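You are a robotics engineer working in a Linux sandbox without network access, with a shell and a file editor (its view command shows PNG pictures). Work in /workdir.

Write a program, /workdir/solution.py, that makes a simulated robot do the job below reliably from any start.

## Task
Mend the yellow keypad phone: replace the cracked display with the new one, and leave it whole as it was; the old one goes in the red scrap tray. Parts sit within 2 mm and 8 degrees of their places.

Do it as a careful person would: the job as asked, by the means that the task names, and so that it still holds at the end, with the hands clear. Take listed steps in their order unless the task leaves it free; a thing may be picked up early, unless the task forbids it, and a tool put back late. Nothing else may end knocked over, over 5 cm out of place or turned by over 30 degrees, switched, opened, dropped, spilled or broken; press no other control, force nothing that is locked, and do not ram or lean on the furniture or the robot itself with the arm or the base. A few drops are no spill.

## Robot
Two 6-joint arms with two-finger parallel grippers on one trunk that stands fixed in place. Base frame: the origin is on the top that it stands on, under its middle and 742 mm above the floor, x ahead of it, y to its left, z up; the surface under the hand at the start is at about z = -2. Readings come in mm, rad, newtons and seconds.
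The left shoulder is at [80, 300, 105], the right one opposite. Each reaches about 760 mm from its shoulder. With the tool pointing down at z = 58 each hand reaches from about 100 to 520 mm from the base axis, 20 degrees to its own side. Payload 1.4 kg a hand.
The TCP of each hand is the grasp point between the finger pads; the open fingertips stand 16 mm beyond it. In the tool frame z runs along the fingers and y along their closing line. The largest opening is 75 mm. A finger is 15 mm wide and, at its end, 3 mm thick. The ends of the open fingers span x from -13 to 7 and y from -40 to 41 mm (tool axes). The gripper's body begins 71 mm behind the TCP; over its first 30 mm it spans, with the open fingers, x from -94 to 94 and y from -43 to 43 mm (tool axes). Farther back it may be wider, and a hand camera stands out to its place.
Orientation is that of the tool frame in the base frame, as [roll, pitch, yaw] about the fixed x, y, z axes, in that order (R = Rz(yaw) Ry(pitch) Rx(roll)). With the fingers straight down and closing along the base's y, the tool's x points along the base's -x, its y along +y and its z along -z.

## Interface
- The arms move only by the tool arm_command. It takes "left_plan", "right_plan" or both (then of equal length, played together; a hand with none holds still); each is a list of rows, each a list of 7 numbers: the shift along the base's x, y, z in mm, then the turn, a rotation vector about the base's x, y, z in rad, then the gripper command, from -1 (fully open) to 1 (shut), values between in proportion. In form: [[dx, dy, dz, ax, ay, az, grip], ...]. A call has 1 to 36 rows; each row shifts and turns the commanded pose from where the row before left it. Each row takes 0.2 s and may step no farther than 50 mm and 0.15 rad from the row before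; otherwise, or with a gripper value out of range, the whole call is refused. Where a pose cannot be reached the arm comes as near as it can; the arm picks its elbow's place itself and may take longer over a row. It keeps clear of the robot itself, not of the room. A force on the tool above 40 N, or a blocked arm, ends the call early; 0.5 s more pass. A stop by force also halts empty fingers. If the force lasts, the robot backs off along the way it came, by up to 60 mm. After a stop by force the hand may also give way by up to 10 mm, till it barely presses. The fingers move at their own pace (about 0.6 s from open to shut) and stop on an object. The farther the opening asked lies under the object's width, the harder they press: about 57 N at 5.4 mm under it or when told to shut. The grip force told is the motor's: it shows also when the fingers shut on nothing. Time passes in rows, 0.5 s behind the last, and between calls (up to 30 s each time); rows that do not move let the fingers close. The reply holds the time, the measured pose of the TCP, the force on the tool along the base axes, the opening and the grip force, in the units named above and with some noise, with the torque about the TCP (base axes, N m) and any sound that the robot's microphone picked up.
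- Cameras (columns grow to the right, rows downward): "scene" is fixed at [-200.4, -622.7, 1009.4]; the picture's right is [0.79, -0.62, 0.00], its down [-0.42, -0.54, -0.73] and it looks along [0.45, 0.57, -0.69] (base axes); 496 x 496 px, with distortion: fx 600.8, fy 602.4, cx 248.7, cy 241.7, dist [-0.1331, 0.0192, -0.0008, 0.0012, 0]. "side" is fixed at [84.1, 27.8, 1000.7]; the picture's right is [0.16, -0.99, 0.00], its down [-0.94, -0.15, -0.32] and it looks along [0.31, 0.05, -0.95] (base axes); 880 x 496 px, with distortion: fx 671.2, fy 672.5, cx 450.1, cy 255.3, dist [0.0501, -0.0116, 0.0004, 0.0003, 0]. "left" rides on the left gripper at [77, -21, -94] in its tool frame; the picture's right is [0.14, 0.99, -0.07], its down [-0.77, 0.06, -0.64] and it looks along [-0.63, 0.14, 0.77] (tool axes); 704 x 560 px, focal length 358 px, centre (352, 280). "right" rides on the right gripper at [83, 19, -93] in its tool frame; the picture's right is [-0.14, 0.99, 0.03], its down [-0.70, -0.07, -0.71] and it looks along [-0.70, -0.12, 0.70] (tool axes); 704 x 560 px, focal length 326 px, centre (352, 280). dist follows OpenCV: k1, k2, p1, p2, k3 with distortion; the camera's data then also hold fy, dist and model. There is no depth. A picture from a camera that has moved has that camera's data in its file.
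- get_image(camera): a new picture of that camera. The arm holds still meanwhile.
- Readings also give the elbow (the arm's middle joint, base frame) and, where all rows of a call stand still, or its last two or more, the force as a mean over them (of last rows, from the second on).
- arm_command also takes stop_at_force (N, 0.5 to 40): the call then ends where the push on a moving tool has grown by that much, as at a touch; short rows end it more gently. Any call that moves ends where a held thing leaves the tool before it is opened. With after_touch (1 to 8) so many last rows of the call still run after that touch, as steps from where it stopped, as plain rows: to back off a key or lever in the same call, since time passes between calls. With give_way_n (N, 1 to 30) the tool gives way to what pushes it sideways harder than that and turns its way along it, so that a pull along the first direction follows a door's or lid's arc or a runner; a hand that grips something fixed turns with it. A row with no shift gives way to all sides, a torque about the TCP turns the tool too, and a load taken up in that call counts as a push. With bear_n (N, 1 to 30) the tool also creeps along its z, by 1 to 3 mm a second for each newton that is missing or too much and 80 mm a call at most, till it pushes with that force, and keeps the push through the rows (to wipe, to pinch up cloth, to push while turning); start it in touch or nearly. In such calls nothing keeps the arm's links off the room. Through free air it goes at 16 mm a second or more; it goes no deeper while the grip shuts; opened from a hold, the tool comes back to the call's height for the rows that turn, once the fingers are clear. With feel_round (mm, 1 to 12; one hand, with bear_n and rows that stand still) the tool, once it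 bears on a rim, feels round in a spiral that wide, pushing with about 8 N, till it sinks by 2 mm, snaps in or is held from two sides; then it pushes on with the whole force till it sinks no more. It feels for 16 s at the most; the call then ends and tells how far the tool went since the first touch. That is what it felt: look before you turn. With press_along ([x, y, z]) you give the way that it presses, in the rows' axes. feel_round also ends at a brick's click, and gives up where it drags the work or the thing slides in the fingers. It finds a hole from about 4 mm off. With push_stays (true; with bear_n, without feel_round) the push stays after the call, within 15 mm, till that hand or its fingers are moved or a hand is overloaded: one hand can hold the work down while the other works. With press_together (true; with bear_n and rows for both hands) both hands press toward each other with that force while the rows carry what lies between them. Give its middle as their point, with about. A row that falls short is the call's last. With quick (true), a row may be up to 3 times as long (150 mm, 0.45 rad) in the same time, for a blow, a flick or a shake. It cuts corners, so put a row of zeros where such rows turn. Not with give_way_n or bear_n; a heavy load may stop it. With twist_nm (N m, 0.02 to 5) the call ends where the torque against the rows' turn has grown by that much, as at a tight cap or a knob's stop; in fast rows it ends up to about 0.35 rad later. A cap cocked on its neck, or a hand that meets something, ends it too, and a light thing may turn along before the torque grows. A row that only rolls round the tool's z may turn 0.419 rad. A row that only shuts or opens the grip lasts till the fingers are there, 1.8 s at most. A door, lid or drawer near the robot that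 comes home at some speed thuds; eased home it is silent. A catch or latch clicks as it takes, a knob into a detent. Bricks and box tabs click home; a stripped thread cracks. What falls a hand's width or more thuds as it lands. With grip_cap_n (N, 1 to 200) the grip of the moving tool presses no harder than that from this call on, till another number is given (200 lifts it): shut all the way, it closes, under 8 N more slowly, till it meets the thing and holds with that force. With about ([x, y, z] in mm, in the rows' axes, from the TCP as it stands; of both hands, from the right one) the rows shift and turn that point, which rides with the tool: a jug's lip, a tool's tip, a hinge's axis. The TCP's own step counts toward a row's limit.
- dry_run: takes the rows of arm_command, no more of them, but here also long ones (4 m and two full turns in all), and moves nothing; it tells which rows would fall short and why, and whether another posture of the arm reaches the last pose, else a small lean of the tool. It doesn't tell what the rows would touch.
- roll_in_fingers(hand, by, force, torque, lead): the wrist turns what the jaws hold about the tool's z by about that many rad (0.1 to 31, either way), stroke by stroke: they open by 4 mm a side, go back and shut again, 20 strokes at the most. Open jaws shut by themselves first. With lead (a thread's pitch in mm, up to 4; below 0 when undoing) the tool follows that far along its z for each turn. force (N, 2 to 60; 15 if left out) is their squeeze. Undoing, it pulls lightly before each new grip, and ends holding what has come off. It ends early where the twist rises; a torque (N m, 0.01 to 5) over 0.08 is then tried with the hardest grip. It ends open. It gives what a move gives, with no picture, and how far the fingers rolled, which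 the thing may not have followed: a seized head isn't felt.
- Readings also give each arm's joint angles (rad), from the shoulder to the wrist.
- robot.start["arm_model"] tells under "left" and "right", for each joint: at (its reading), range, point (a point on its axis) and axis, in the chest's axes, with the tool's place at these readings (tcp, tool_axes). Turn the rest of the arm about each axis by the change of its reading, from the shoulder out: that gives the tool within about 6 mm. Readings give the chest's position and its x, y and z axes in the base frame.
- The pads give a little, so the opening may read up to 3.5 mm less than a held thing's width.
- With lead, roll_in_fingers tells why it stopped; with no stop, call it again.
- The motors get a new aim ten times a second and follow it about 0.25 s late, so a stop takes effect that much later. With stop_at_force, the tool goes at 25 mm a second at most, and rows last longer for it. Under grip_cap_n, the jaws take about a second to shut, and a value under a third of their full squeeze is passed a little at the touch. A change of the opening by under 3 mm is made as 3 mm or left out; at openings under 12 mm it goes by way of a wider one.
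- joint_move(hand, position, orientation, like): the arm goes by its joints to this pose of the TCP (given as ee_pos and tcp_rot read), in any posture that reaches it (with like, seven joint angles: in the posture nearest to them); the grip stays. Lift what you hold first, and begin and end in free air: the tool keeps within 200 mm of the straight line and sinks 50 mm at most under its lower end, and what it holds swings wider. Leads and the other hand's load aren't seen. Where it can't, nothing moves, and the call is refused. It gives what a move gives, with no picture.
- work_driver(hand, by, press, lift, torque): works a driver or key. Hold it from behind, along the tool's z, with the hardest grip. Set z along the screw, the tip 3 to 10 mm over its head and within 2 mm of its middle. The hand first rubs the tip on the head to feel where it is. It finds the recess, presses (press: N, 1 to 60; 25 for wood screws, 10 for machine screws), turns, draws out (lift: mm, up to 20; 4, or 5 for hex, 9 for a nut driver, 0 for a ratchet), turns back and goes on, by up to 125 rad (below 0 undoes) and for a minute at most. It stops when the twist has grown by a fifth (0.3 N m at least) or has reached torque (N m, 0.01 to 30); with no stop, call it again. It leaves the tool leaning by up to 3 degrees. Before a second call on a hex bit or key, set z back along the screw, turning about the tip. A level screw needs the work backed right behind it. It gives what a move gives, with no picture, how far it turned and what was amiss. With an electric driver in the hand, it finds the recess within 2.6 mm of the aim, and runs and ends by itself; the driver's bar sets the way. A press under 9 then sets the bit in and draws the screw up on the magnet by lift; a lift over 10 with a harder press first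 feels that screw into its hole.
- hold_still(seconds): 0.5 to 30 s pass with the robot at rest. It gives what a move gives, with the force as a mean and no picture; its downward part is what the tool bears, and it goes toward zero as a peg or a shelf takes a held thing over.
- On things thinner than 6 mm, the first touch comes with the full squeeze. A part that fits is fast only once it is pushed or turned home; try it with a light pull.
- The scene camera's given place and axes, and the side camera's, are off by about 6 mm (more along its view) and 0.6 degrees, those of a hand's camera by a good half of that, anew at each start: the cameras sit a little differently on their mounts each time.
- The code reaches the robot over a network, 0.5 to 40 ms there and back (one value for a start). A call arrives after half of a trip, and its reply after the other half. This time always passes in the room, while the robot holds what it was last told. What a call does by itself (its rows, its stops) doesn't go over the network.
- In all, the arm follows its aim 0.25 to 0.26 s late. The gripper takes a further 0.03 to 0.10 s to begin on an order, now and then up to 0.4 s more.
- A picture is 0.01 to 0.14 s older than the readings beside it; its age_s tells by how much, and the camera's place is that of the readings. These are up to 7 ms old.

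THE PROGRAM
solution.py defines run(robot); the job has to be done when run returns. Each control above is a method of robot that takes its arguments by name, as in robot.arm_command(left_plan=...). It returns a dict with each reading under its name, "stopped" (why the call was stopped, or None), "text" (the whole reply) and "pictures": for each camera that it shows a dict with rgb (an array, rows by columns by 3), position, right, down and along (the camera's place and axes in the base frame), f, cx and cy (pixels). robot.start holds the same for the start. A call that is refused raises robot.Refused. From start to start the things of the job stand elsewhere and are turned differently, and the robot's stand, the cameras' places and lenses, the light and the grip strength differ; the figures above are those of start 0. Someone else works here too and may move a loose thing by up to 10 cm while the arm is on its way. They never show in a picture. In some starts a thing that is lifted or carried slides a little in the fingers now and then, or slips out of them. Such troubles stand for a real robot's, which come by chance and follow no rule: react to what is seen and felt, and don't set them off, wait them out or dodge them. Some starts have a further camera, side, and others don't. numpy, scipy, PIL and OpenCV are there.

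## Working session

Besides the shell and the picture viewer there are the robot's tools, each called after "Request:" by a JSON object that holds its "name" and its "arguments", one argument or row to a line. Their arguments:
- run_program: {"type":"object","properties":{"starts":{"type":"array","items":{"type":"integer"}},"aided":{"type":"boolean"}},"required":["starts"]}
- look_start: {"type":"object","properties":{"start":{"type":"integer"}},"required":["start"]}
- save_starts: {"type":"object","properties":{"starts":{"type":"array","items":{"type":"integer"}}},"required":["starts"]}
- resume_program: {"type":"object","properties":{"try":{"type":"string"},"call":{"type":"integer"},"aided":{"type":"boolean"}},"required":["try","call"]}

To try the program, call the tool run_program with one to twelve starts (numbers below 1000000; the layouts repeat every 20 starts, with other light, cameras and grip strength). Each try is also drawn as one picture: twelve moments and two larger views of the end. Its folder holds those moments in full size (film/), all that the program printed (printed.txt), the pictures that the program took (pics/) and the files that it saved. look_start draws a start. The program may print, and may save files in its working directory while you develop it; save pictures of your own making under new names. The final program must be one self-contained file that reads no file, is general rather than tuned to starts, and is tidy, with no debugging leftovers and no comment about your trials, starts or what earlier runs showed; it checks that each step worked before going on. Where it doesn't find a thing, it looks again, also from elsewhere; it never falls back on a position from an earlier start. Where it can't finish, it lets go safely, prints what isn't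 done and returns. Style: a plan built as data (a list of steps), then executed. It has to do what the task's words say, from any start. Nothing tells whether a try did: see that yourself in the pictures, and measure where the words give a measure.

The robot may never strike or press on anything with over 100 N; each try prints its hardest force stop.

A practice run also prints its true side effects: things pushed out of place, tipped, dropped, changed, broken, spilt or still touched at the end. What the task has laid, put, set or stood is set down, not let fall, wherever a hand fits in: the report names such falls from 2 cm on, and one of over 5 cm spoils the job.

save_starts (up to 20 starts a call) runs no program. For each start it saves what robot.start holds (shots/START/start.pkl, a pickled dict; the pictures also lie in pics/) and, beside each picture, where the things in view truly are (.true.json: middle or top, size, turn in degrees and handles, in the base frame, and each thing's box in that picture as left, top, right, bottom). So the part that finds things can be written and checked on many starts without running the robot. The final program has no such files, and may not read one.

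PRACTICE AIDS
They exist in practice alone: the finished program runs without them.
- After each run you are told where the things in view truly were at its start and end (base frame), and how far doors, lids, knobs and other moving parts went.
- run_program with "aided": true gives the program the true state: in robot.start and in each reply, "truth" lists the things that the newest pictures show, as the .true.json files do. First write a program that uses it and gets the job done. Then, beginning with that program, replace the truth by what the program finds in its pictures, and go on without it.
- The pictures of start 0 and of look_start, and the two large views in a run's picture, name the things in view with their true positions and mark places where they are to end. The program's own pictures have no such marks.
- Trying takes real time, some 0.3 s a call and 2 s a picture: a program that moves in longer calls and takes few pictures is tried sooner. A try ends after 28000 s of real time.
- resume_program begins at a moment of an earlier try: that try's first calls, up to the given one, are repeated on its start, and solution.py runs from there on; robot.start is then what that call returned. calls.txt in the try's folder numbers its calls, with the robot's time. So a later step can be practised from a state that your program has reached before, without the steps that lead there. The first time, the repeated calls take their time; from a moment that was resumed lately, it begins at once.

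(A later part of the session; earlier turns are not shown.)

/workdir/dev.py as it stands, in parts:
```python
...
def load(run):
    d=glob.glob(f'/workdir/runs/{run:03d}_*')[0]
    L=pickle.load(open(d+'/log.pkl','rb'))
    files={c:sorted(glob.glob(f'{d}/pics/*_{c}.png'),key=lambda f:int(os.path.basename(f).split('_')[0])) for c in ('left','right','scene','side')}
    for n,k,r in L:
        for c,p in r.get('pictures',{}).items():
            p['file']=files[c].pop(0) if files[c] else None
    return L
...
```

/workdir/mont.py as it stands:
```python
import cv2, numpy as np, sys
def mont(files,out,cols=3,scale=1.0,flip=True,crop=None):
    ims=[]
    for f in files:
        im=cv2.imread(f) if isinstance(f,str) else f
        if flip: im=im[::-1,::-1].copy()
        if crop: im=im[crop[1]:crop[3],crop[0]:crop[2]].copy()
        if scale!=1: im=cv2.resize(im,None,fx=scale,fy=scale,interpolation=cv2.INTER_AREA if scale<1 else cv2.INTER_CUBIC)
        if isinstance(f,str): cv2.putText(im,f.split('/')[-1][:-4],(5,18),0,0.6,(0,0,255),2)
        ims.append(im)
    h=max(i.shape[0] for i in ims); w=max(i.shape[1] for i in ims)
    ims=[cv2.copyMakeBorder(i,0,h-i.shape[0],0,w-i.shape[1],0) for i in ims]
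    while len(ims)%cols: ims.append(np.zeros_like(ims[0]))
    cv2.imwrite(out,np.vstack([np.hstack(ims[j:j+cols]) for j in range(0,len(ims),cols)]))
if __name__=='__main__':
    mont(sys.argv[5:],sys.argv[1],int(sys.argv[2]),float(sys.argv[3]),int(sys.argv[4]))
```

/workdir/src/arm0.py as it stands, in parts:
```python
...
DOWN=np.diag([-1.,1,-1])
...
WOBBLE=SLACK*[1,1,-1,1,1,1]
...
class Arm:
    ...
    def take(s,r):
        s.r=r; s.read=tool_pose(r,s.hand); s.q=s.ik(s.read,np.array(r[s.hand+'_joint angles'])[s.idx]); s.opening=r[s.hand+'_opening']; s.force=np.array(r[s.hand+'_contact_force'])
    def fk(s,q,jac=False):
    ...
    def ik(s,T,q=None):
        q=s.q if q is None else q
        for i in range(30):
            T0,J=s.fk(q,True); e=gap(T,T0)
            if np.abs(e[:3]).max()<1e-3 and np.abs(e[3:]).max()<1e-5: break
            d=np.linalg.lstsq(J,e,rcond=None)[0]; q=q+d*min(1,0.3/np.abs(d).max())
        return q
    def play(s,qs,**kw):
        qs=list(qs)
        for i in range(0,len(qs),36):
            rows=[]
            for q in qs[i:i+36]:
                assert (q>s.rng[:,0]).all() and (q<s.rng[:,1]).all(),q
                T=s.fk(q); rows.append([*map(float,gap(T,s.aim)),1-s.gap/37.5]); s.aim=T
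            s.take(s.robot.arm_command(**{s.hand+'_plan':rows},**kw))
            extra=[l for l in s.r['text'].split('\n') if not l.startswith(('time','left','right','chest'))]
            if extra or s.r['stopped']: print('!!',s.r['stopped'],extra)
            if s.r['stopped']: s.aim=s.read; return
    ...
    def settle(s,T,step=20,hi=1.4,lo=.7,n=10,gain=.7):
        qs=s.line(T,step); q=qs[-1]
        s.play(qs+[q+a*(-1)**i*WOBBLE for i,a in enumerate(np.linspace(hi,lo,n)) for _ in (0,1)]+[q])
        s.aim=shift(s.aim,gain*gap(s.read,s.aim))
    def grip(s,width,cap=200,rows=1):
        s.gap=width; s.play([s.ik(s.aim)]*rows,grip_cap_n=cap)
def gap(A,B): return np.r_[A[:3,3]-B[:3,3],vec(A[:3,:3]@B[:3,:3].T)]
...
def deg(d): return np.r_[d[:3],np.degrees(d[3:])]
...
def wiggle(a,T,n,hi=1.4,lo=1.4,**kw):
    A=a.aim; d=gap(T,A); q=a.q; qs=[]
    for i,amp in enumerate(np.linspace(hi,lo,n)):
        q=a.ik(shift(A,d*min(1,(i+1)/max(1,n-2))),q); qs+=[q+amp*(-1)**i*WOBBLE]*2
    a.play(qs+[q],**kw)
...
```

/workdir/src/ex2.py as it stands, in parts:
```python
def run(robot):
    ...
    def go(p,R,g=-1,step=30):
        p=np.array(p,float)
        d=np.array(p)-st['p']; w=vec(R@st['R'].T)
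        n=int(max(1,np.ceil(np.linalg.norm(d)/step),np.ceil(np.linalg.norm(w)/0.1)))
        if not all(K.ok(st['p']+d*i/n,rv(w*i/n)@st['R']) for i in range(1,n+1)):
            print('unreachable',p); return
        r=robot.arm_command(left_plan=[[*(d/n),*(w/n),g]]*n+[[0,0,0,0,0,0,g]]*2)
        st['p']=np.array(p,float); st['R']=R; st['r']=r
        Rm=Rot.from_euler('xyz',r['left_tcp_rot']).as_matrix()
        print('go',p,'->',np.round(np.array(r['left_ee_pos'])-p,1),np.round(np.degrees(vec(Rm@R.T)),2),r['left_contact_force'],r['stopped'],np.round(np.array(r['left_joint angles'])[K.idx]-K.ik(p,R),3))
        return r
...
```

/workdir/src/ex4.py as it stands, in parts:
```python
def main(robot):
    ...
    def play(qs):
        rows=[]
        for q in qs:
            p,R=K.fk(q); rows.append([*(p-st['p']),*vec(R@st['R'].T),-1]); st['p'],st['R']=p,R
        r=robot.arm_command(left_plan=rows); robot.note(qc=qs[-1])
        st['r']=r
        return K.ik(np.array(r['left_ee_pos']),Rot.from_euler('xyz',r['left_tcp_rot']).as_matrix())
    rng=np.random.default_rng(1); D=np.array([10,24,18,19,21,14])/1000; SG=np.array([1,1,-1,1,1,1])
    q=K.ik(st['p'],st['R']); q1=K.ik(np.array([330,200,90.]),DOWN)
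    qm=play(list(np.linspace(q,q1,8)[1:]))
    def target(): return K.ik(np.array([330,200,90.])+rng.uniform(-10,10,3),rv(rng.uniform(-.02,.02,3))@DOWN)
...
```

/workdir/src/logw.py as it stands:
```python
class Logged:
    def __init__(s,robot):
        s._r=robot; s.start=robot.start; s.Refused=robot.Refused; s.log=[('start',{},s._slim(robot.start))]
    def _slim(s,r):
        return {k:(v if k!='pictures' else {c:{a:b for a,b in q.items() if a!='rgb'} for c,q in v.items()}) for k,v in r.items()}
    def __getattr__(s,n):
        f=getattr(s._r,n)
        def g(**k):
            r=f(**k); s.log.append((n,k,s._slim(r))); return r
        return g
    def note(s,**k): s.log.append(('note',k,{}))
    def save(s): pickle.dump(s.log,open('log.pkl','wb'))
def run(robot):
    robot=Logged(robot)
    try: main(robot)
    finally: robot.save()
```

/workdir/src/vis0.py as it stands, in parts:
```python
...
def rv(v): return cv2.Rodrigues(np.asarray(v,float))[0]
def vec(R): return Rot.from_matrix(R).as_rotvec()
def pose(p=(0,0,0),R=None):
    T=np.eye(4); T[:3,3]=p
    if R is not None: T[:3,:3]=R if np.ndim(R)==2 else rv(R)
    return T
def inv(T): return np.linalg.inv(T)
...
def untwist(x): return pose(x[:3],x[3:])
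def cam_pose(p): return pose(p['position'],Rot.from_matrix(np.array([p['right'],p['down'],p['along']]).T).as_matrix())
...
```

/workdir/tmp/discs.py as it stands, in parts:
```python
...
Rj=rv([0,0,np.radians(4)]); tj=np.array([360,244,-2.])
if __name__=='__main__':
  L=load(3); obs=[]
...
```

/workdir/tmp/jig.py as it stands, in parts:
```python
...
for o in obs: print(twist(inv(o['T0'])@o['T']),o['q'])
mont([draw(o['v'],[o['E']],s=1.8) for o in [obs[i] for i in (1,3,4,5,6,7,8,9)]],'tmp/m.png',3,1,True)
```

```bash
cd /workdir && grep -v -E '^ {7}(blue|red|grey|new|key|long|batt|speak|crack|ant)' runs/022_start0/printed.txt | sed 's/err \[[^]]*\]//' | head -62; tail -2 runs/022_start0/calls.txt
```

```text
 1.0 [-39.23   0.18  81.72  -0.27  -1.69  -0.41]  F [-0.1  0.1 -0.6] 55.9 0.1
 0.99 [-43.07   0.49  73.87  -0.08  -0.19  -0.17]  F [ 1.4 -1.1  0.4] 55.9 0.1
 0.99 [-44.02  -0.06  49.82  -0.06   0.2   -0.06]  F [-0.1 -0.5  0. ] 55.9 0.2
g 0.99 [-44.02   0.04  49.86   0.     0.22  -0.06]  F [-1.5  0.7  0.5] 40.0 27.5
       yellow phone cover [306.0, 341.0, 5.0] [47.0, 109.0, 14.0] -87.0 0 [-2.0, 12.0]
!! None ['heard: pop']
 1.0 [-41.84  -0.1   81.51  -0.52  -0.76  -0.19]  F [-1.3  1.1 -0.2] 40.0 27.0
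 0.99 [-40.02  -0.11  54.51  -0.04  -0.1   -0.15]  F [ 1.4 -0.1  0.2] 40.0 27.2
 1.0 [-40.9   -0.2   53.64   0.03  -0.22  -0.08]  F [ 0.7 -0.3  0.2] 40.0 27.7
on (2, 0) 1.0 [-40.98   0.04  53.37  -0.37  -0.36  -0.07]  F [0.7 0.3 3.9] 40.0 27.3
  to (6, 0) 0.99 [-40.62   0.05  53.44  -0.39   0.17   0.04]  F [-1.9 -0.7  3.3] 40.0 27.3
  to (0, 6) 1.0 [-41.3    1.44  53.57  -1.26  -0.95  -0.1 ]  F [-0.3 -0.1  4. ] 40.0 27.4
  to (-6, 0) 1.0 [-41.94   1.12  53.01  -0.34  -2.48   0.04]  F [-0.9  0.4  4. ] 40.0 27.3
  to (0, -6) 1.0 [-41.71  -0.02  53.54   0.73  -1.17   0.18]  F [-1.   1.5  3.5] 40.0 27.3
 0.99 [-43.83   1.58  53.89  -0.17  -0.    -0.37]  F [ 0.9 -0.2 -0.6] 40.0 27.6
 0.98 [-43.43   0.26  53.92  -0.04  -0.16   0.13]  F [-0.4 -1.3  0. ] 40.0 27.0
on (0, 2) 1.0 [-43.86   0.63  51.07  -0.63   0.24  -0.02]  F [ 1.7 -0.9  2. ] 40.0 26.9
  to (6, 0) 0.99 [-43.22   0.13  51.19  -0.03   1.45  -0.18]  F [ 0.3 -1.   2.7] 40.0 27.8
  to (0, 6) 0.99 [-43.95   0.88  51.23  -1.33  -0.06   0.02]  F [-1.1 -0.7  2.5] 40.0 28.0
  to (-6, 0) 1.0 [-44.85   0.08  51.45  -0.3   -1.45   0.02]  F [-1.3  0.7  1.8] 40.0 26.9
  to (0, -6) 1.0 [-44.03  -0.74  51.24   1.08   0.07  -0.13]  F [-0.3  1.7  2.9] 40.0 27.5
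 1.0 [-44.26  -0.38  52.15   0.32  -0.08  -0.06]  F [ 1.7 -0.3 -0.6] 40.0 27.3
 1.0 [-45.84  -0.51  53.49  -0.26   0.02  -0.09]  F [1.6 0.1 0.2] 40.0 28.2
on (-3, 0) 1.0 [-44.7   -0.    51.31  -0.45  -0.95  -0.26]  F [ 0.4 -0.4  3.6] 40.0 27.2
  to (6, 0) 0.99 [-43.41   0.15  51.11  -0.42   0.88  -0.2 ]  F [-2.9 -0.6  0.4] 40.0 27.3
  to (0, 6) 0.98 [-44.1    1.03  51.33  -1.74  -0.32  -0.38]  F [-0.4 -0.5  1.9] 40.0 27.0
  to (-6, 0) 0.99 [-44.92   0.27  51.5   -0.6   -1.7    0.1 ]  F [-0.2  1.1  1.6] 40.0 27.3
  to (0, -6) 0.99 [-44.29  -0.71  51.22   0.93  -0.39  -0.18]  F [-1.4  1.2  2.2] 40.0 27.4
 0.99 [-40.71   2.09  54.65  -0.26   0.1   -0.17]  F [ 0.3 -0.8 -0.2] 40.0 27.8
 1.0 [-40.1    2.2   53.89  -0.08   0.03   0.2 ]  F [1.  0.  0.4] 40.0 27.4
on (3, 3) 1.0 [-40.34   2.56  53.41  -0.54  -0.76  -0.17]  F [-0.7  1.3  4.6] 40.0 27.4
  to (6, 0) 1.0 [-39.88   2.3   53.55  -0.03   0.11  -0.18]  F [-3.7  0.5  3.4] 40.0 27.4
  to (0, 6) 0.99 [-40.58   2.57  53.34  -0.66  -1.58  -0.33]  F [-2.7  0.5  4.4] 40.0 27.4
  to (-6, 0) 0.98 [-41.8    1.67  53.18   0.11  -2.6   -0.06]  F [-0.5  0.6  2.7] 40.0 27.0
  to (0, -6) 1.0 [-41.3    1.27  53.74   1.11  -0.97  -0.09]  F [0.5 1.5 4.1] 40.0 27.1
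 1.0 [-44.18  -0.82  53.12   0.     0.13  -0.3 ]  F [-0.9  0.2 -0.1] 40.0 27.5
 1.0 [-43.63  -0.    52.4   -0.02   0.25   0.21]  F [ 0.3 -0.7 -0.4] 40.0 27.4
press 0.99 [-44.33  -0.26  51.    -0.29  -0.61  -0.04]  F [-1.9  0.   4.8] 40.0 27.3
press 0.99 [-44.42  -0.19  50.91  -0.58  -0.85  -0.06]  F [-1.6  0.5  6.9] 40.0 27.4
press 1.0 [-44.53  -0.08  50.68  -0.69  -1.16  -0.18]  F [-1.3  1.2 11.8] 40.0 27.2
!! None ['heard: snap']
press 0.99 [-44.49   0.2   49.73  -0.63  -1.26  -0.31]  F [-3.   1.3 14.7] 40.0 27.3
 0.86 [-46.63 103.12  74.42   0.22  -1.49  -1.04]  F [0.4 0.1 0.7] 64.0 0.0
 0.86 [-46.23  99.17  37.91  -0.16   0.42  -1.22]  F [ 1.9  0.8 -0.8] 64.0 0.1
 0.86 [-48.76 100.88  20.82   0.15   0.23  -1.05]  F [-0.3 -0.3 -1.4] 64.0 0.0
 0.86 [-47.16 100.16  20.13   0.09  -0.05  -1.04]  F [ 0.1  0.4 -0.1] 64.0 0.0
g 0.84 [-47.17 100.16  20.11   0.09   0.05  -1.02]  F [-0.5 -0.7  0.4] 46.2 22.7
 1.0 [-2.31 -4.16 82.08  0.14 -0.22 -0.05]  F [ 0.  -0.8 -0.9] 46.2 22.7
 1.0 [ 1.71  1.93 61.29 -0.1   1.21  0.28]  F [ 1.6  0.6 -1.3] 46.2 22.8
 1.0 [-1.92 -0.54 63.63  0.09 -0.56 -0.27]  F [ 1.1  0.2 -0.3] 46.2 22.8
above 1.0 [-1.95 -0.55 63.66  0.11 -0.59 -0.27]  F [ 1.1  0.2 -0.3] 46.2 22.8
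       yellow phone cover [358.0, 243.0, 47.0] [47.0, 109.0, 14.0] -86.0 1 [40.0, 55.0]
on 1.0 [ 1.56  0.19 56.71 -0.32  0.61  0.04]  F [-0.5  0.3 -0.5] 46.2 22.6
       yellow phone cover [361.0, 244.0, 41.0] [47.0, 109.0, 14.0] -86.0 1 [34.0, 48.0]
on 1.0 [ 0.55  0.7  53.93 -0.12 -0.04  0.21]  F [ 1.1 -0.6 -0.1] 46.2 22.8
       yellow phone cover [360.0, 245.0, 38.0] [47.0, 109.0, 14.0] -86.0 1 [30.0, 46.0]
on 1.0 [-0.19 -0.13 49.51 -0.11  0.2  -0.13]  F [-0.2  0.  -0.4] 46.2 22.8
       yellow phone cover [359.0, 244.0, 34.0] [47.0, 109.0, 14.0] -86.0 1 [26.0, 41.0]
on 1.0 [ 0.02  0.04 48.25 -0.13  0.04 -0.22]  F [ 1.3 -0.5  1.3] 46.2 23.0
       yellow phone cover [360.0, 244.0, 32.0] [47.0, 109.0, 14.0] -86.0 1 [25.0, 40.0]
press 1.0 [-0.16  0.17 48.22 -0.32 -0.23  0.02]  F [1.1 0.3 4. ] 46.2 22.6
       yellow phone cover [360.0, 244.0, 32.0] [47.0, 109.0, 14.0] -86.0 1 [24.0, 40.0]
574 1045.0 s arm_command
575 1045.0 s get_image
```

```bash
cd /workdir && cat > tmp/a.py <<'E'
from dev import *
exec(open('src/vis0.py').read()+open('src/mod0.py').read()+open('src/arm0.py').read())
class R: pass
for s in range(20):
    r=R(); r.start=pickle.load(open(f'shots/{s}/start.pkl','rb')); a=Arm(r,'left')
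    th={}
    for f in glob.glob(f'shots/{s}/pics/*.true.json'):
        j=json.load(open(f))
        for t in (j if isinstance(j,list) else j['things']):
            if 'centre' in t: th[t['name']]=t
    def need(p,yaw,z):
        for pit in np.arange(0,1.2,.02):
            T=pose((p[0],p[1],z),rv([0,0,yaw])@rv([0,-pit,0])@DOWN); q=a.ik(T)
            if np.abs(gap(T,a.fk(q))).max()<.01 and (q>a.rng[:,0]+.08).all() and (q<a.rng[:,1]-.08).all(): return int(np.degrees(pit))
    d=th['new display']; t=th['red scrap tray']; c=th['yellow phone cover']
    rad=lambda p:int(np.hypot(p[0]-60,p[1]-300))
    print(s,'phone',c['centre'][:2],c['yaw']+90,rad(c['centre']),need(c['centre'],0,90),'disp',d['centre'][:2],d['yaw']+90,rad(d['centre']),need(d['centre'],np.radians(d['yaw']+90),30),need(d['centre'],np.radians(d['yaw']+90),60),need(d['centre'],np.radians(d['yaw']),30),'tray',t['centre'][:2],t['size'],rad(t['centre']),need(t['centre'],np.arctan2(t['centre'][1]-300,t['centre'][0]-60),60),'start',a.read[:3,3].round())
print(a.rng.T, a.pt, a.ax)
E
python tmp/a.py
```

```text
0 phone [360.0, 244.0] 4.0 305 0 disp [440.0, 91.0] 0.0 433 0 0 0 tray [424.0, 398.0] [100.0, 103.0, 21.0] 376 0 start [398. 291. 115.]
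1 phone [314.0, 113.0] -5.0 315 0 disp [338.0, -2.0] 6.0 410 0 0 0 tray [433.0, 250.0] [96.0, 104.0, 20.0] 376 0 start [399. 292. 115.]
2 phone [366.0, 121.0] -7.0 354 0 disp [426.0, -15.0] -5.0 482 5 9 4 tray [454.0, 276.0] [95.0, 108.0, 21.0] 394 0 start [397. 292. 117.]
3 phone [383.0, 86.0] -6.0 387 0 disp [428.0, -78.0] -15.0 527 16 19 20 tray [488.0, 190.0] [98.0, 106.0, 22.0] 441 2 start [399. 293. 115.]
4 phone [339.0, 134.0] -3.0 324 0 disp [439.0, 1.0] -12.0 482 5 9 2 tray [410.0, 295.0] [93.0, 103.0, 21.0] 350 0 start [400. 292. 117.]
5 phone [356.0, 169.0] -5.0 323 0 disp [426.0, 53.0] -5.0 441 0 1 0 tray [461.0, 331.0] [96.0, 108.0, 21.0] 402 0 start [400. 293. 114.]
6 phone [228.0, 170.0] 14.0 212 0 disp [341.0, 32.0] 8.0 388 0 0 0 tray [297.0, 329.0] [92.0, 105.0, 21.0] 238 0 start [305. 292. 115.]
7 phone [325.0, 141.0] 8.0 309 0 disp [450.0, 43.0] 12.0 467 1 5 1 tray [381.0, 315.0] [94.0, 106.0, 21.0] 321 0 start [399. 292. 115.]
8 phone [236.0, 191.0] 14.0 207 0 disp [352.0, 80.0] 7.0 365 0 0 0 tray [287.0, 374.0] [94.0, 108.0, 22.0] 238 0 start [389. 220. 127.]
9 phone [227.0, 232.0] 14.0 180 0 disp [341.0, 113.0] 11.0 337 0 0 0 tray [275.0, 414.0] [99.0, 103.0, 22.0] 243 0 start [390. 219. 125.]
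10 phone [311.0, 95.0] -1.0 324 0 disp [371.0, -52.0] 2.0 469 1 5 2 tray [407.0, 255.0] [96.0, 102.0, 21.0] 349 0 start [400. 292. 115.]
11 phone [364.0, 123.0] -5.0 351 0 disp [460.0, 1.0] -8.0 499 9 12 9 tray [441.0, 217.0] [100.0, 107.0, 21.0] 389 0 start [399. 293. 115.]
12 phone [381.0, 110.0] -5.0 373 0 disp [448.0, -46.0] 0.0 519 14 18 14 tray [489.0, 235.0] [94.0, 103.0, 21.0] 433 1 start [400. 291. 116.]
13 phone [310.0, 199.0] 5.0 269 0 disp [342.0, 76.0] 9.0 360 0 0 0 tray [371.0, 334.0] [98.0, 102.0, 22.0] 312 0 start [400. 292. 121.]
14 phone [375.0, 73.0] -6.0 388 0 disp [423.0, -89.0] -5.0 532 18 21 19 tray [490.0, 190.0] [98.0, 102.0, 21.0] 443 2 start [399. 292. 116.]
15 phone [349.0, 185.0] 6.0 311 0 disp [345.0, 62.0] -10.0 371 0 0 0 tray [440.0, 342.0] [94.0, 110.0, 21.0] 382 0 start [400. 293. 116.]
16 phone [286.0, 186.0] 12.0 253 0 disp [416.0, 72.0] 11.0 422 0 0 0 tray [350.0, 331.0] [95.0, 105.0, 21.0] 291 0 start [400. 293. 114.]
17 phone [363.0, 116.0] -8.0 354 0 disp [438.0, -34.0] -8.0 504 10 13 11 tray [487.0, 233.0] [99.0, 103.0, 22.0] 432 0 start [400. 292. 115.]
18 phone [298.0, 117.0] 0.0 300 0 disp [350.0, -35.0] -7.0 443 0 0 0 tray [400.0, 267.0] [93.0, 108.0, 21.0] 341 0 start [399. 292. 116.]
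19 phone [283.0, 113.0] -2.0 291 0 disp [366.0, -32.0] -14.0 451 0 2 0 tray [353.0, 254.0] [98.0, 105.0, 20.0] 296 0 start [399. 292. 115.]
[[-2.58 -1.54  0.03 -1.54  0.03 -2.06]
 [ 3.02  2.06  3.05  1.54  3.11  2.06]] [[ 59.9 300.   64. ]
 [ 79.9 299.7 104.9]
 [190.9 298.4 344.5]
 [442.9 295.3 355.1]
 [482.5 294.9 281.1]
 [443.1 294.6 245.8]] [[ 0.    0.   -1.  ]
 [ 0.01  1.    0.  ]
 [ 0.01  1.    0.  ]
 [ 0.01  1.    0.  ]
 [ 1.   -0.01  0.  ]
 [-0.    0.02  1.  ]]
```

```bash
cd /workdir && cat > tmp/b.py <<'E'
from dev import *
from scipy.optimize import least_squares
exec(open('src/vis0.py').read()+open('src/mod0.py').read()+open('src/arm0.py').read())
class R: pass
r=R(); r.start=pickle.load(open(f'shots/0/start.pkl','rb')); a=Arm(r,'left')
D=[]
for run in (8,9,13,16,17,21):
    L=load(run)
    for n,k,x in L:
        if 'left_ee_pos' in x: a.take(x)
        if n=='note' and 'tool' in k and k['tool'][2,3]>55 and (not D or np.abs(D[-1][0]-a.q).max()>.05): D.append((a.q.copy(),k['tool']))
print(len(D))
W=np.r_[1,1,1,[1/.004]*3]
def res(x,full=False):
    TJ=pose(x[6:9],(0,0,x[9])); M=untwist(x[10:16])
    e=np.array([gap(TJ@T@M,a.fk(q+x[:6])) for q,T in D])
    return e if full else np.r_[(e*W).ravel(),x[:6]/.03,x[10:13]/MS,x[13:16]/(MS*.003)]
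for MS in (1e-3,2):
    s=least_squares(res,np.r_[np.zeros(6),360,244,-2,.07,np.zeros(6)],loss='soft_l1',x_scale='jac')
    e=res(s.x,True); print(np.degrees(s.x[:6]),s.x[6:9],np.degrees(s.x[9]),deg(s.x[10:])); print(deg(e.std(0)),deg(np.abs(e).max(0)))
E
python tmp/b.py
```

```text
40
[-0.    0.05  0.72 -4.13 -0.73 -3.51] [371.65 244.    -7.71] 3.617321243333396 [ 0.  0. -0.  0.  0. -0.]
[0.58 0.99 0.74 0.35 0.24 0.17] [1.24 3.77 3.58 1.4  0.84 0.61]
[ 0.05 -0.21  0.61 -3.87 -1.09 -3.47] [372.43 243.02  -6.09] 3.550764707485087 [ 1.53 -0.04 -0.42  0.42  0.02 -0.06]
[0.33 0.74 0.77 0.31 0.17 0.17] [1.19 2.03 3.86 1.34 0.38 0.61]
```

```bash
cd /workdir && cat > tmp/a.py <<'E'
from dev import *
exec(open('src/vis0.py').read())
ims=[]
for s in range(20):
    st=pickle.load(open(f'shots/{s}/start.pkl','rb')); p=st['pictures']['scene']; C=inv(cam_pose(p))
    X,Y=np.meshgrid(np.arange(620,-20,-2.),np.arange(680,-160,-2.),indexing='ij')
    P=np.stack([X,Y,X*0-5],-1).reshape(-1,3)
    uv=cv2.projectPoints(P,vec(C[:3,:3]),C[:3,3],np.array([[p['f'],0,p['cx']],[0,p.get('fy',p['f']),p['cy']],[0,0,1.]]),np.array(p.get('dist',[0]*5),float))[0].reshape(*X.shape,2).astype(np.float32)
    im=cv2.remap(p['rgb'][:,:,::-1].copy(),uv[...,0],uv[...,1],cv2.INTER_LINEAR)
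    for r in (160,400): cv2.circle(im,((680-300)//2,(620-60)//2),r//2,(0,255,255))
    cv2.putText(im,str(s),(5,20),0,.7,(0,0,255),2); ims.append(im)
mont(ims,'tmp/m.png',4,1,False)
E
python tmp/a.py
```

```text
(no output)
```

View /workdir/tmp/m.png

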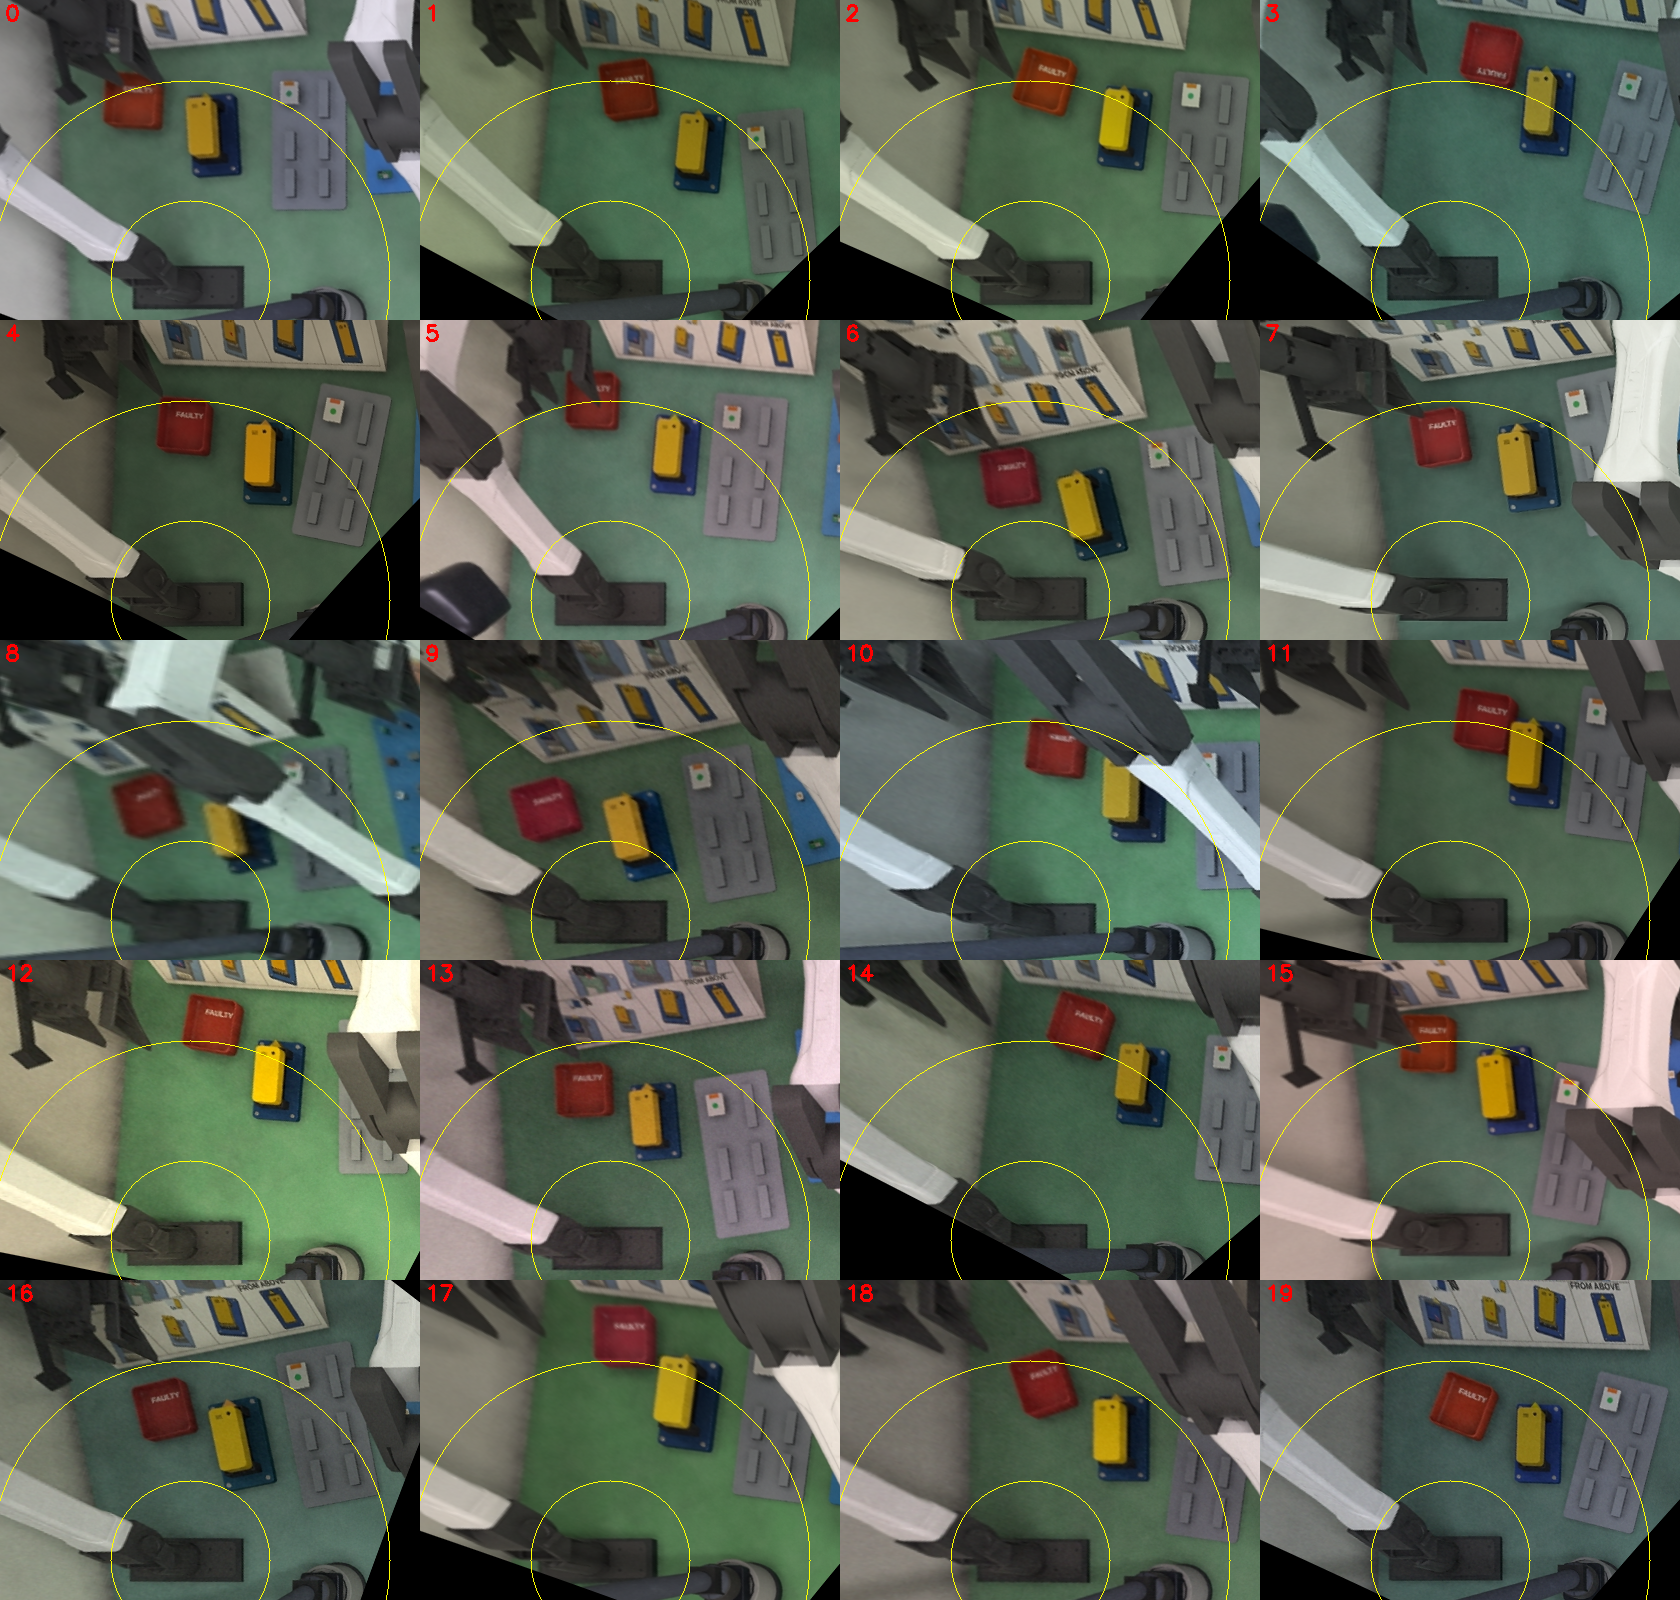

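```bash
cd /workdir && cat > src/ex6.py <<'E'
def main(robot):
    a=Arm(robot,'left'); th={t['name']:t for t in robot.start['truth'] if 'centre' in t}
    def look(tag): robot.get_image(camera='left'); robot.note(tag=tag)
    def frame(n): t=th[n]; return pose((*t['centre'][:2],t['foot_top_z'][1]),(0,0,np.radians(t['yaw']+90)))
    def at(F,x,y,z,yaw=0,pitch=0):
        for p in np.arange(pitch,1,.02):
            T=F@pose((x,y,z),rv([0,0,yaw])@rv([0,-p,0])@DOWN)@pose((0,0,-15.7)); q=a.ik(T)
            if np.abs(gap(T,a.fk(q))).max()<.01 and (q>a.rng[:,0]+.1).all() and (q<a.rng[:,1]-.1).all(): return T
    def go(T):
        q0=a.ik(a.aim); q1=a.ik(T); n=int(np.abs(q1-q0).max()/.06)+2
        a.play(np.linspace(q0,q1,n+1)[1:])
    for w in (45,15): a.grip(w); look(f'open{w}')
    P=frame('yellow phone cover'); a.gap=75
    for i,p in enumerate(((20,0,70),(20,40,60,.4),(20,-30,50,-.6),(20,0,40,0,.25))):
        go(at(P,*p)); look(f'jig{i}')
    a.gap=16; T=at(P,0,0,30); go(T); q=a.ik(T); rng=np.random.default_rng(0)
    for s in (1,-1,1,-1): a.play([q+s*2.5*WOBBLE]*3); robot.note(tag='band',q=q,s=s)
    for i in range(5):
        T=at(P,*(rng.normal(size=3)*2+(0,0,25))); a.settle(T,gain=0); robot.note(tag='settle',q=a.ik(T))
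    look('near')
    for A,m in ((1.5,2),(2,2)):
        u=q.copy()
        for i in range(6):
            a.play([u-A*WOBBLE]*m+[u+A*WOBBLE]*3+[u]); robot.note(tag='cycle',q=q,u=u.copy(),A=A); u+=q-a.q
    a.settle(at(P,0,0,12),gain=0); look('near')
    wiggle(a,at(P,0,0,-9),10,lo=1.); look('touch'); wiggle(a,at(P,0,0,20),4)
    a.gap=75; a.settle(at(P,0,0,15),gain=0); look('near'); a.settle(at(P,0,0,-9),step=4,gain=0); look('low'); a.grip(0,25); look('grip'); a.grip(75); a.go(at(P,0,0,60),6)
    for i,x in enumerate((-43,39)): a.settle(at(P,x,0,12),gain=0,n=6); look(f'end{i}')
    a.go(at(P,0,0,60))
    R=frame('red scrap tray'); R[:3,:3]=np.eye(3); go(at(R,-60,0,90)); look('tray0'); go(at(R,0,0,45)); look('tray1'); go(at(P,20,0,60))
    D=frame('new display'); go(at(D,-70,0,80)); look('mat0'); go(at(D,-150,0,60)); look('mat1'); a.gap=50; T=at(D,0,0,35); go(T); look('disp0')
    q=a.ik(T)
    for s in (1,-1,1,-1): a.play([q+s*2.5*WOBBLE]*3); robot.note(tag='band2',q=q,s=s)
    for i in range(3): a.settle(at(D,0,0,15),gain=0); robot.note(tag='settle2',q=a.ik(a.aim))
    look('disp1')
E
cat src/vis0.py src/mod0.py src/arm0.py src/logw.py src/ex6.py > solution.py
cat > fake.py <<'E'
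from dev import *
class Fake:
    class Refused(Exception): pass
    def __init__(s,n,G):
        s.G=G; s.start=pickle.load(open(f'shots/{n}/start.pkl','rb')); s.start['truth']=[]
        for f in glob.glob(f'shots/{n}/pics/*.true.json'):
            j=json.load(open(f)); s.start['truth']+=(j if isinstance(j,list) else j['things'])
        s.r=dict(s.start,pictures={},text='',stopped=None); s.T=G['tool_pose'](s.r,'left'); s.a=G['Arm'](s,'left'); s.t=0
    def arm_command(s,left_plan,**k):
        G=s.G; s.t+=.2*len(left_plan)+.5
        for r in np.array(left_plan):
            assert np.linalg.norm(r[:3])<50 and np.linalg.norm(r[3:6])<.15,r
            s.T=G['shift'](s.T,r[:6]); s.a.q=s.a.ik(s.T)
        q=np.zeros(7); q[s.a.idx]=s.a.q
        s.r=dict(s.r,left_ee_pos=s.T[:3,3],left_tcp_rot=G['Rot'].from_matrix(s.T[:3,:3]).as_euler('xyz')); s.r['left_joint angles']=q; return s.r
    def get_image(s,camera): return dict(pictures={camera:s.start['pictures'][camera]})
if __name__=='__main__':
    G={}; exec(open('solution.py').read(),G)
    for n in range(20):
        f=Fake(n,G)
        try: G['run'](f); print(n,round(f.t),end='; ')
        except Exception as e: print(n,repr(e))
    os.remove('log.pkl')
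E
python fake.py
```

```text
!! None ['']
!! None ['']
!! None ['']
!! None ['']
!! None ['']
!! None ['']
!! None ['']
!! None ['']
0 TypeError("Logged.note() got multiple values for argument 's'")
!! None ['']
!! None ['']
!! None ['']
!! None ['']
!! None ['']
!! None ['']
!! None ['']
!! None ['']
1 TypeError("Logged.note() got multiple values for argument 's'")
!! None ['']
!! None ['']
!! None ['']
!! None ['']
!! None ['']
!! None ['']
!! None ['']
!! None ['']
2 TypeError("Logged.note() got multiple values for argument 's'")
!! None ['']
!! None ['']
!! None ['']
!! None ['']
!! None ['']
!! None ['']
!! None ['']
!! None ['']
3 TypeError("Logged.note() got multiple values for argument 's'")
!! None ['']
!! None ['']
!! None ['']
!! None ['']
!! None ['']
!! None ['']
!! None ['']
!! None ['']
4 TypeError("Logged.note() got multiple values for argument 's'")
!! None ['']
!! None ['']
!! None ['']
!! None ['']
!! None ['']
!! None ['']
!! None ['']
!! None ['']
5 TypeError("Logged.note() got multiple values for argument 's'")
!! None ['']
!! None ['']
!! None ['']
!! None ['']
!! None ['']
!! None ['']
!! None ['']
!! None ['']
6 TypeError("Logged.note() got multiple values for argument 's'")
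!! None ['']
!! None ['']
!! None ['']
!! None ['']
!! None ['']
!! None ['']
!! None ['']
!! None ['']
7 TypeError("Logged.note() got multiple values for argument 's'")
!! None ['']
!! None ['']
!! None ['']
!! None ['']
!! None ['']
!! None ['']
!! None ['']
!! None ['']
8 TypeError("Logged.note() got multiple values for argument 's'")
!! None ['']
!! None ['']
!! None ['']
!! None ['']
!! None ['']
!! None ['']
!! None ['']
!! None ['']
9 TypeError("Logged.note() got multiple values for argument 's'")
!! None ['']
!! None ['']
!! None ['']
!! None ['']
!! None ['']
!! None ['']
!! None ['']
!! None ['']
10 TypeError("Logged.note() got multiple values for argument 's'")
!! None ['']
!! None ['']
!! None ['']
!! None ['']
!! None ['']
!! None ['']
!! None ['']
!! None ['']
11 TypeError("Logged.note() got multiple values for argument 's'")
!! None ['']
!! None ['']
!! None ['']
!! None ['']
!! None ['']
!! None ['']
!! None ['']
!! None ['']
12 TypeError("Logged.note() got multiple values for argument 's'")
!! None ['']
!! None ['']
!! None ['']
!! None ['']
!! None ['']
!! None ['']
!! None ['']
!! None ['']
13 TypeError("Logged.note() got multiple values for argument 's'")
!! None ['']
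!! None ['']
!! None ['']
!! None ['']
!! None ['']
!! None ['']
!! None ['']
!! None ['']
14 TypeError("Logged.note() got multiple values for argument 's'")
!! None ['']
!! None ['']
!! None ['']
!! None ['']
!! None ['']
!! None ['']
!! None ['']
!! None ['']
15 TypeError("Logged.note() got multiple values for argument 's'")
!! None ['']
!! None ['']
!! None ['']
!! None ['']
!! None ['']
!! None ['']
!! None ['']
!! None ['']
16 TypeError("Logged.note() got multiple values for argument 's'")
!! None ['']
!! None ['']
!! None ['']
!! None ['']
!! None ['']
!! None ['']
!! None ['']
!! None ['']
17 TypeError("Logged.note() got multiple values for argument 's'")
!! None ['']
!! None ['']
!! None ['']
!! None ['']
!! None ['']
!! None ['']
!! None ['']
!! None ['']
18 TypeError("Logged.note() got multiple values for argument 's'")
!! None ['']
!! None ['']
!! None ['']
!! None ['']
!! None ['']
!! None ['']
!! None ['']
!! None ['']
19 TypeError("Logged.note() got multiple values for argument 's'")
```

```bash
cd /workdir && sed -i "s/,s=s)/,sg=s)/" src/ex6.py && sed -i "s/text=''/text='time'/" fake.py && cat src/vis0.py src/mod0.py src/arm0.py src/logw.py src/ex6.py > solution.py && python fake.py | cut -c1-300 | head
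```

```text
0 AssertionError(array([ 0.66,  0.7 , 12.49, -0.12, -0.11, -0.02,  0.57]))
1 AssertionError(array([ 1.01,  0.55, 14.81, -0.16, -0.05, -0.02,  0.57]))
2 AssertionError(array([ 3.55,  1.67, 18.92, -0.15, -0.06, -0.02,  0.57]))
3 AssertionError(array([ 5.61,  2.11, 23.09, -0.15, -0.05, -0.02,  0.57]))
4 AssertionError(array([ 1.63,  0.9 , 15.7 , -0.15, -0.06, -0.02,  0.57]))
5 AssertionError(array([ 1.7 ,  1.11, 14.99, -0.14, -0.08, -0.02,  0.57]))
6 AssertionError(array([-2.99, -3.72,  3.51, -0.15, -0.06, -0.02,  0.57]))
7 AssertionError(array([ 0.19,  0.44, 14.43, -0.15, -0.07, -0.02,  0.57]))
8 AssertionError(array([-2.36, -4.16,  2.73, -0.15, -0.07, -0.02,  0.57]))
9 AssertionError(array([-1.82, -5.54, -1.29, -0.13, -0.09, -0.02,  0.57]))
```

```bash
cd /workdir && python - <<'E'
s=open('src/arm0.py').read()
i=s.index("        qs=list(qs)"); j=s.index("            s.take(s.robot.arm_command")
s=s[:i]+"""        R=[]
        for q in qs:
            assert (q>s.rng[:,0]).all() and (q<s.rng[:,1]).all(),q
            T=s.fk(q); d=gap(T,s.aim); s.aim=T; n=int(max(np.linalg.norm(d[:3])/49,np.linalg.norm(d[3:])/.148))+1
            R+=[[*map(float,d/n),1-s.gap/37.5]]*n
        for i in range(0,len(R),36):
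            rows=R[i:i+36]
"""+s[j:]
open('src/arm0.py','w').write(s)
E
cat src/vis0.py src/mod0.py src/arm0.py src/logw.py src/ex6.py > solution.py && python fake.py | cut -c1-300 | head
```

```text
0 132; 1 132; 2 132; 3 131; 4 133; 5 132; 6 135; 7 134; 8 134; 9 134; 10 132; 11 132; 12 131; 13 131; 14 131; 15 132; 16 134; 17 132; 18 133; 19 133; 
```

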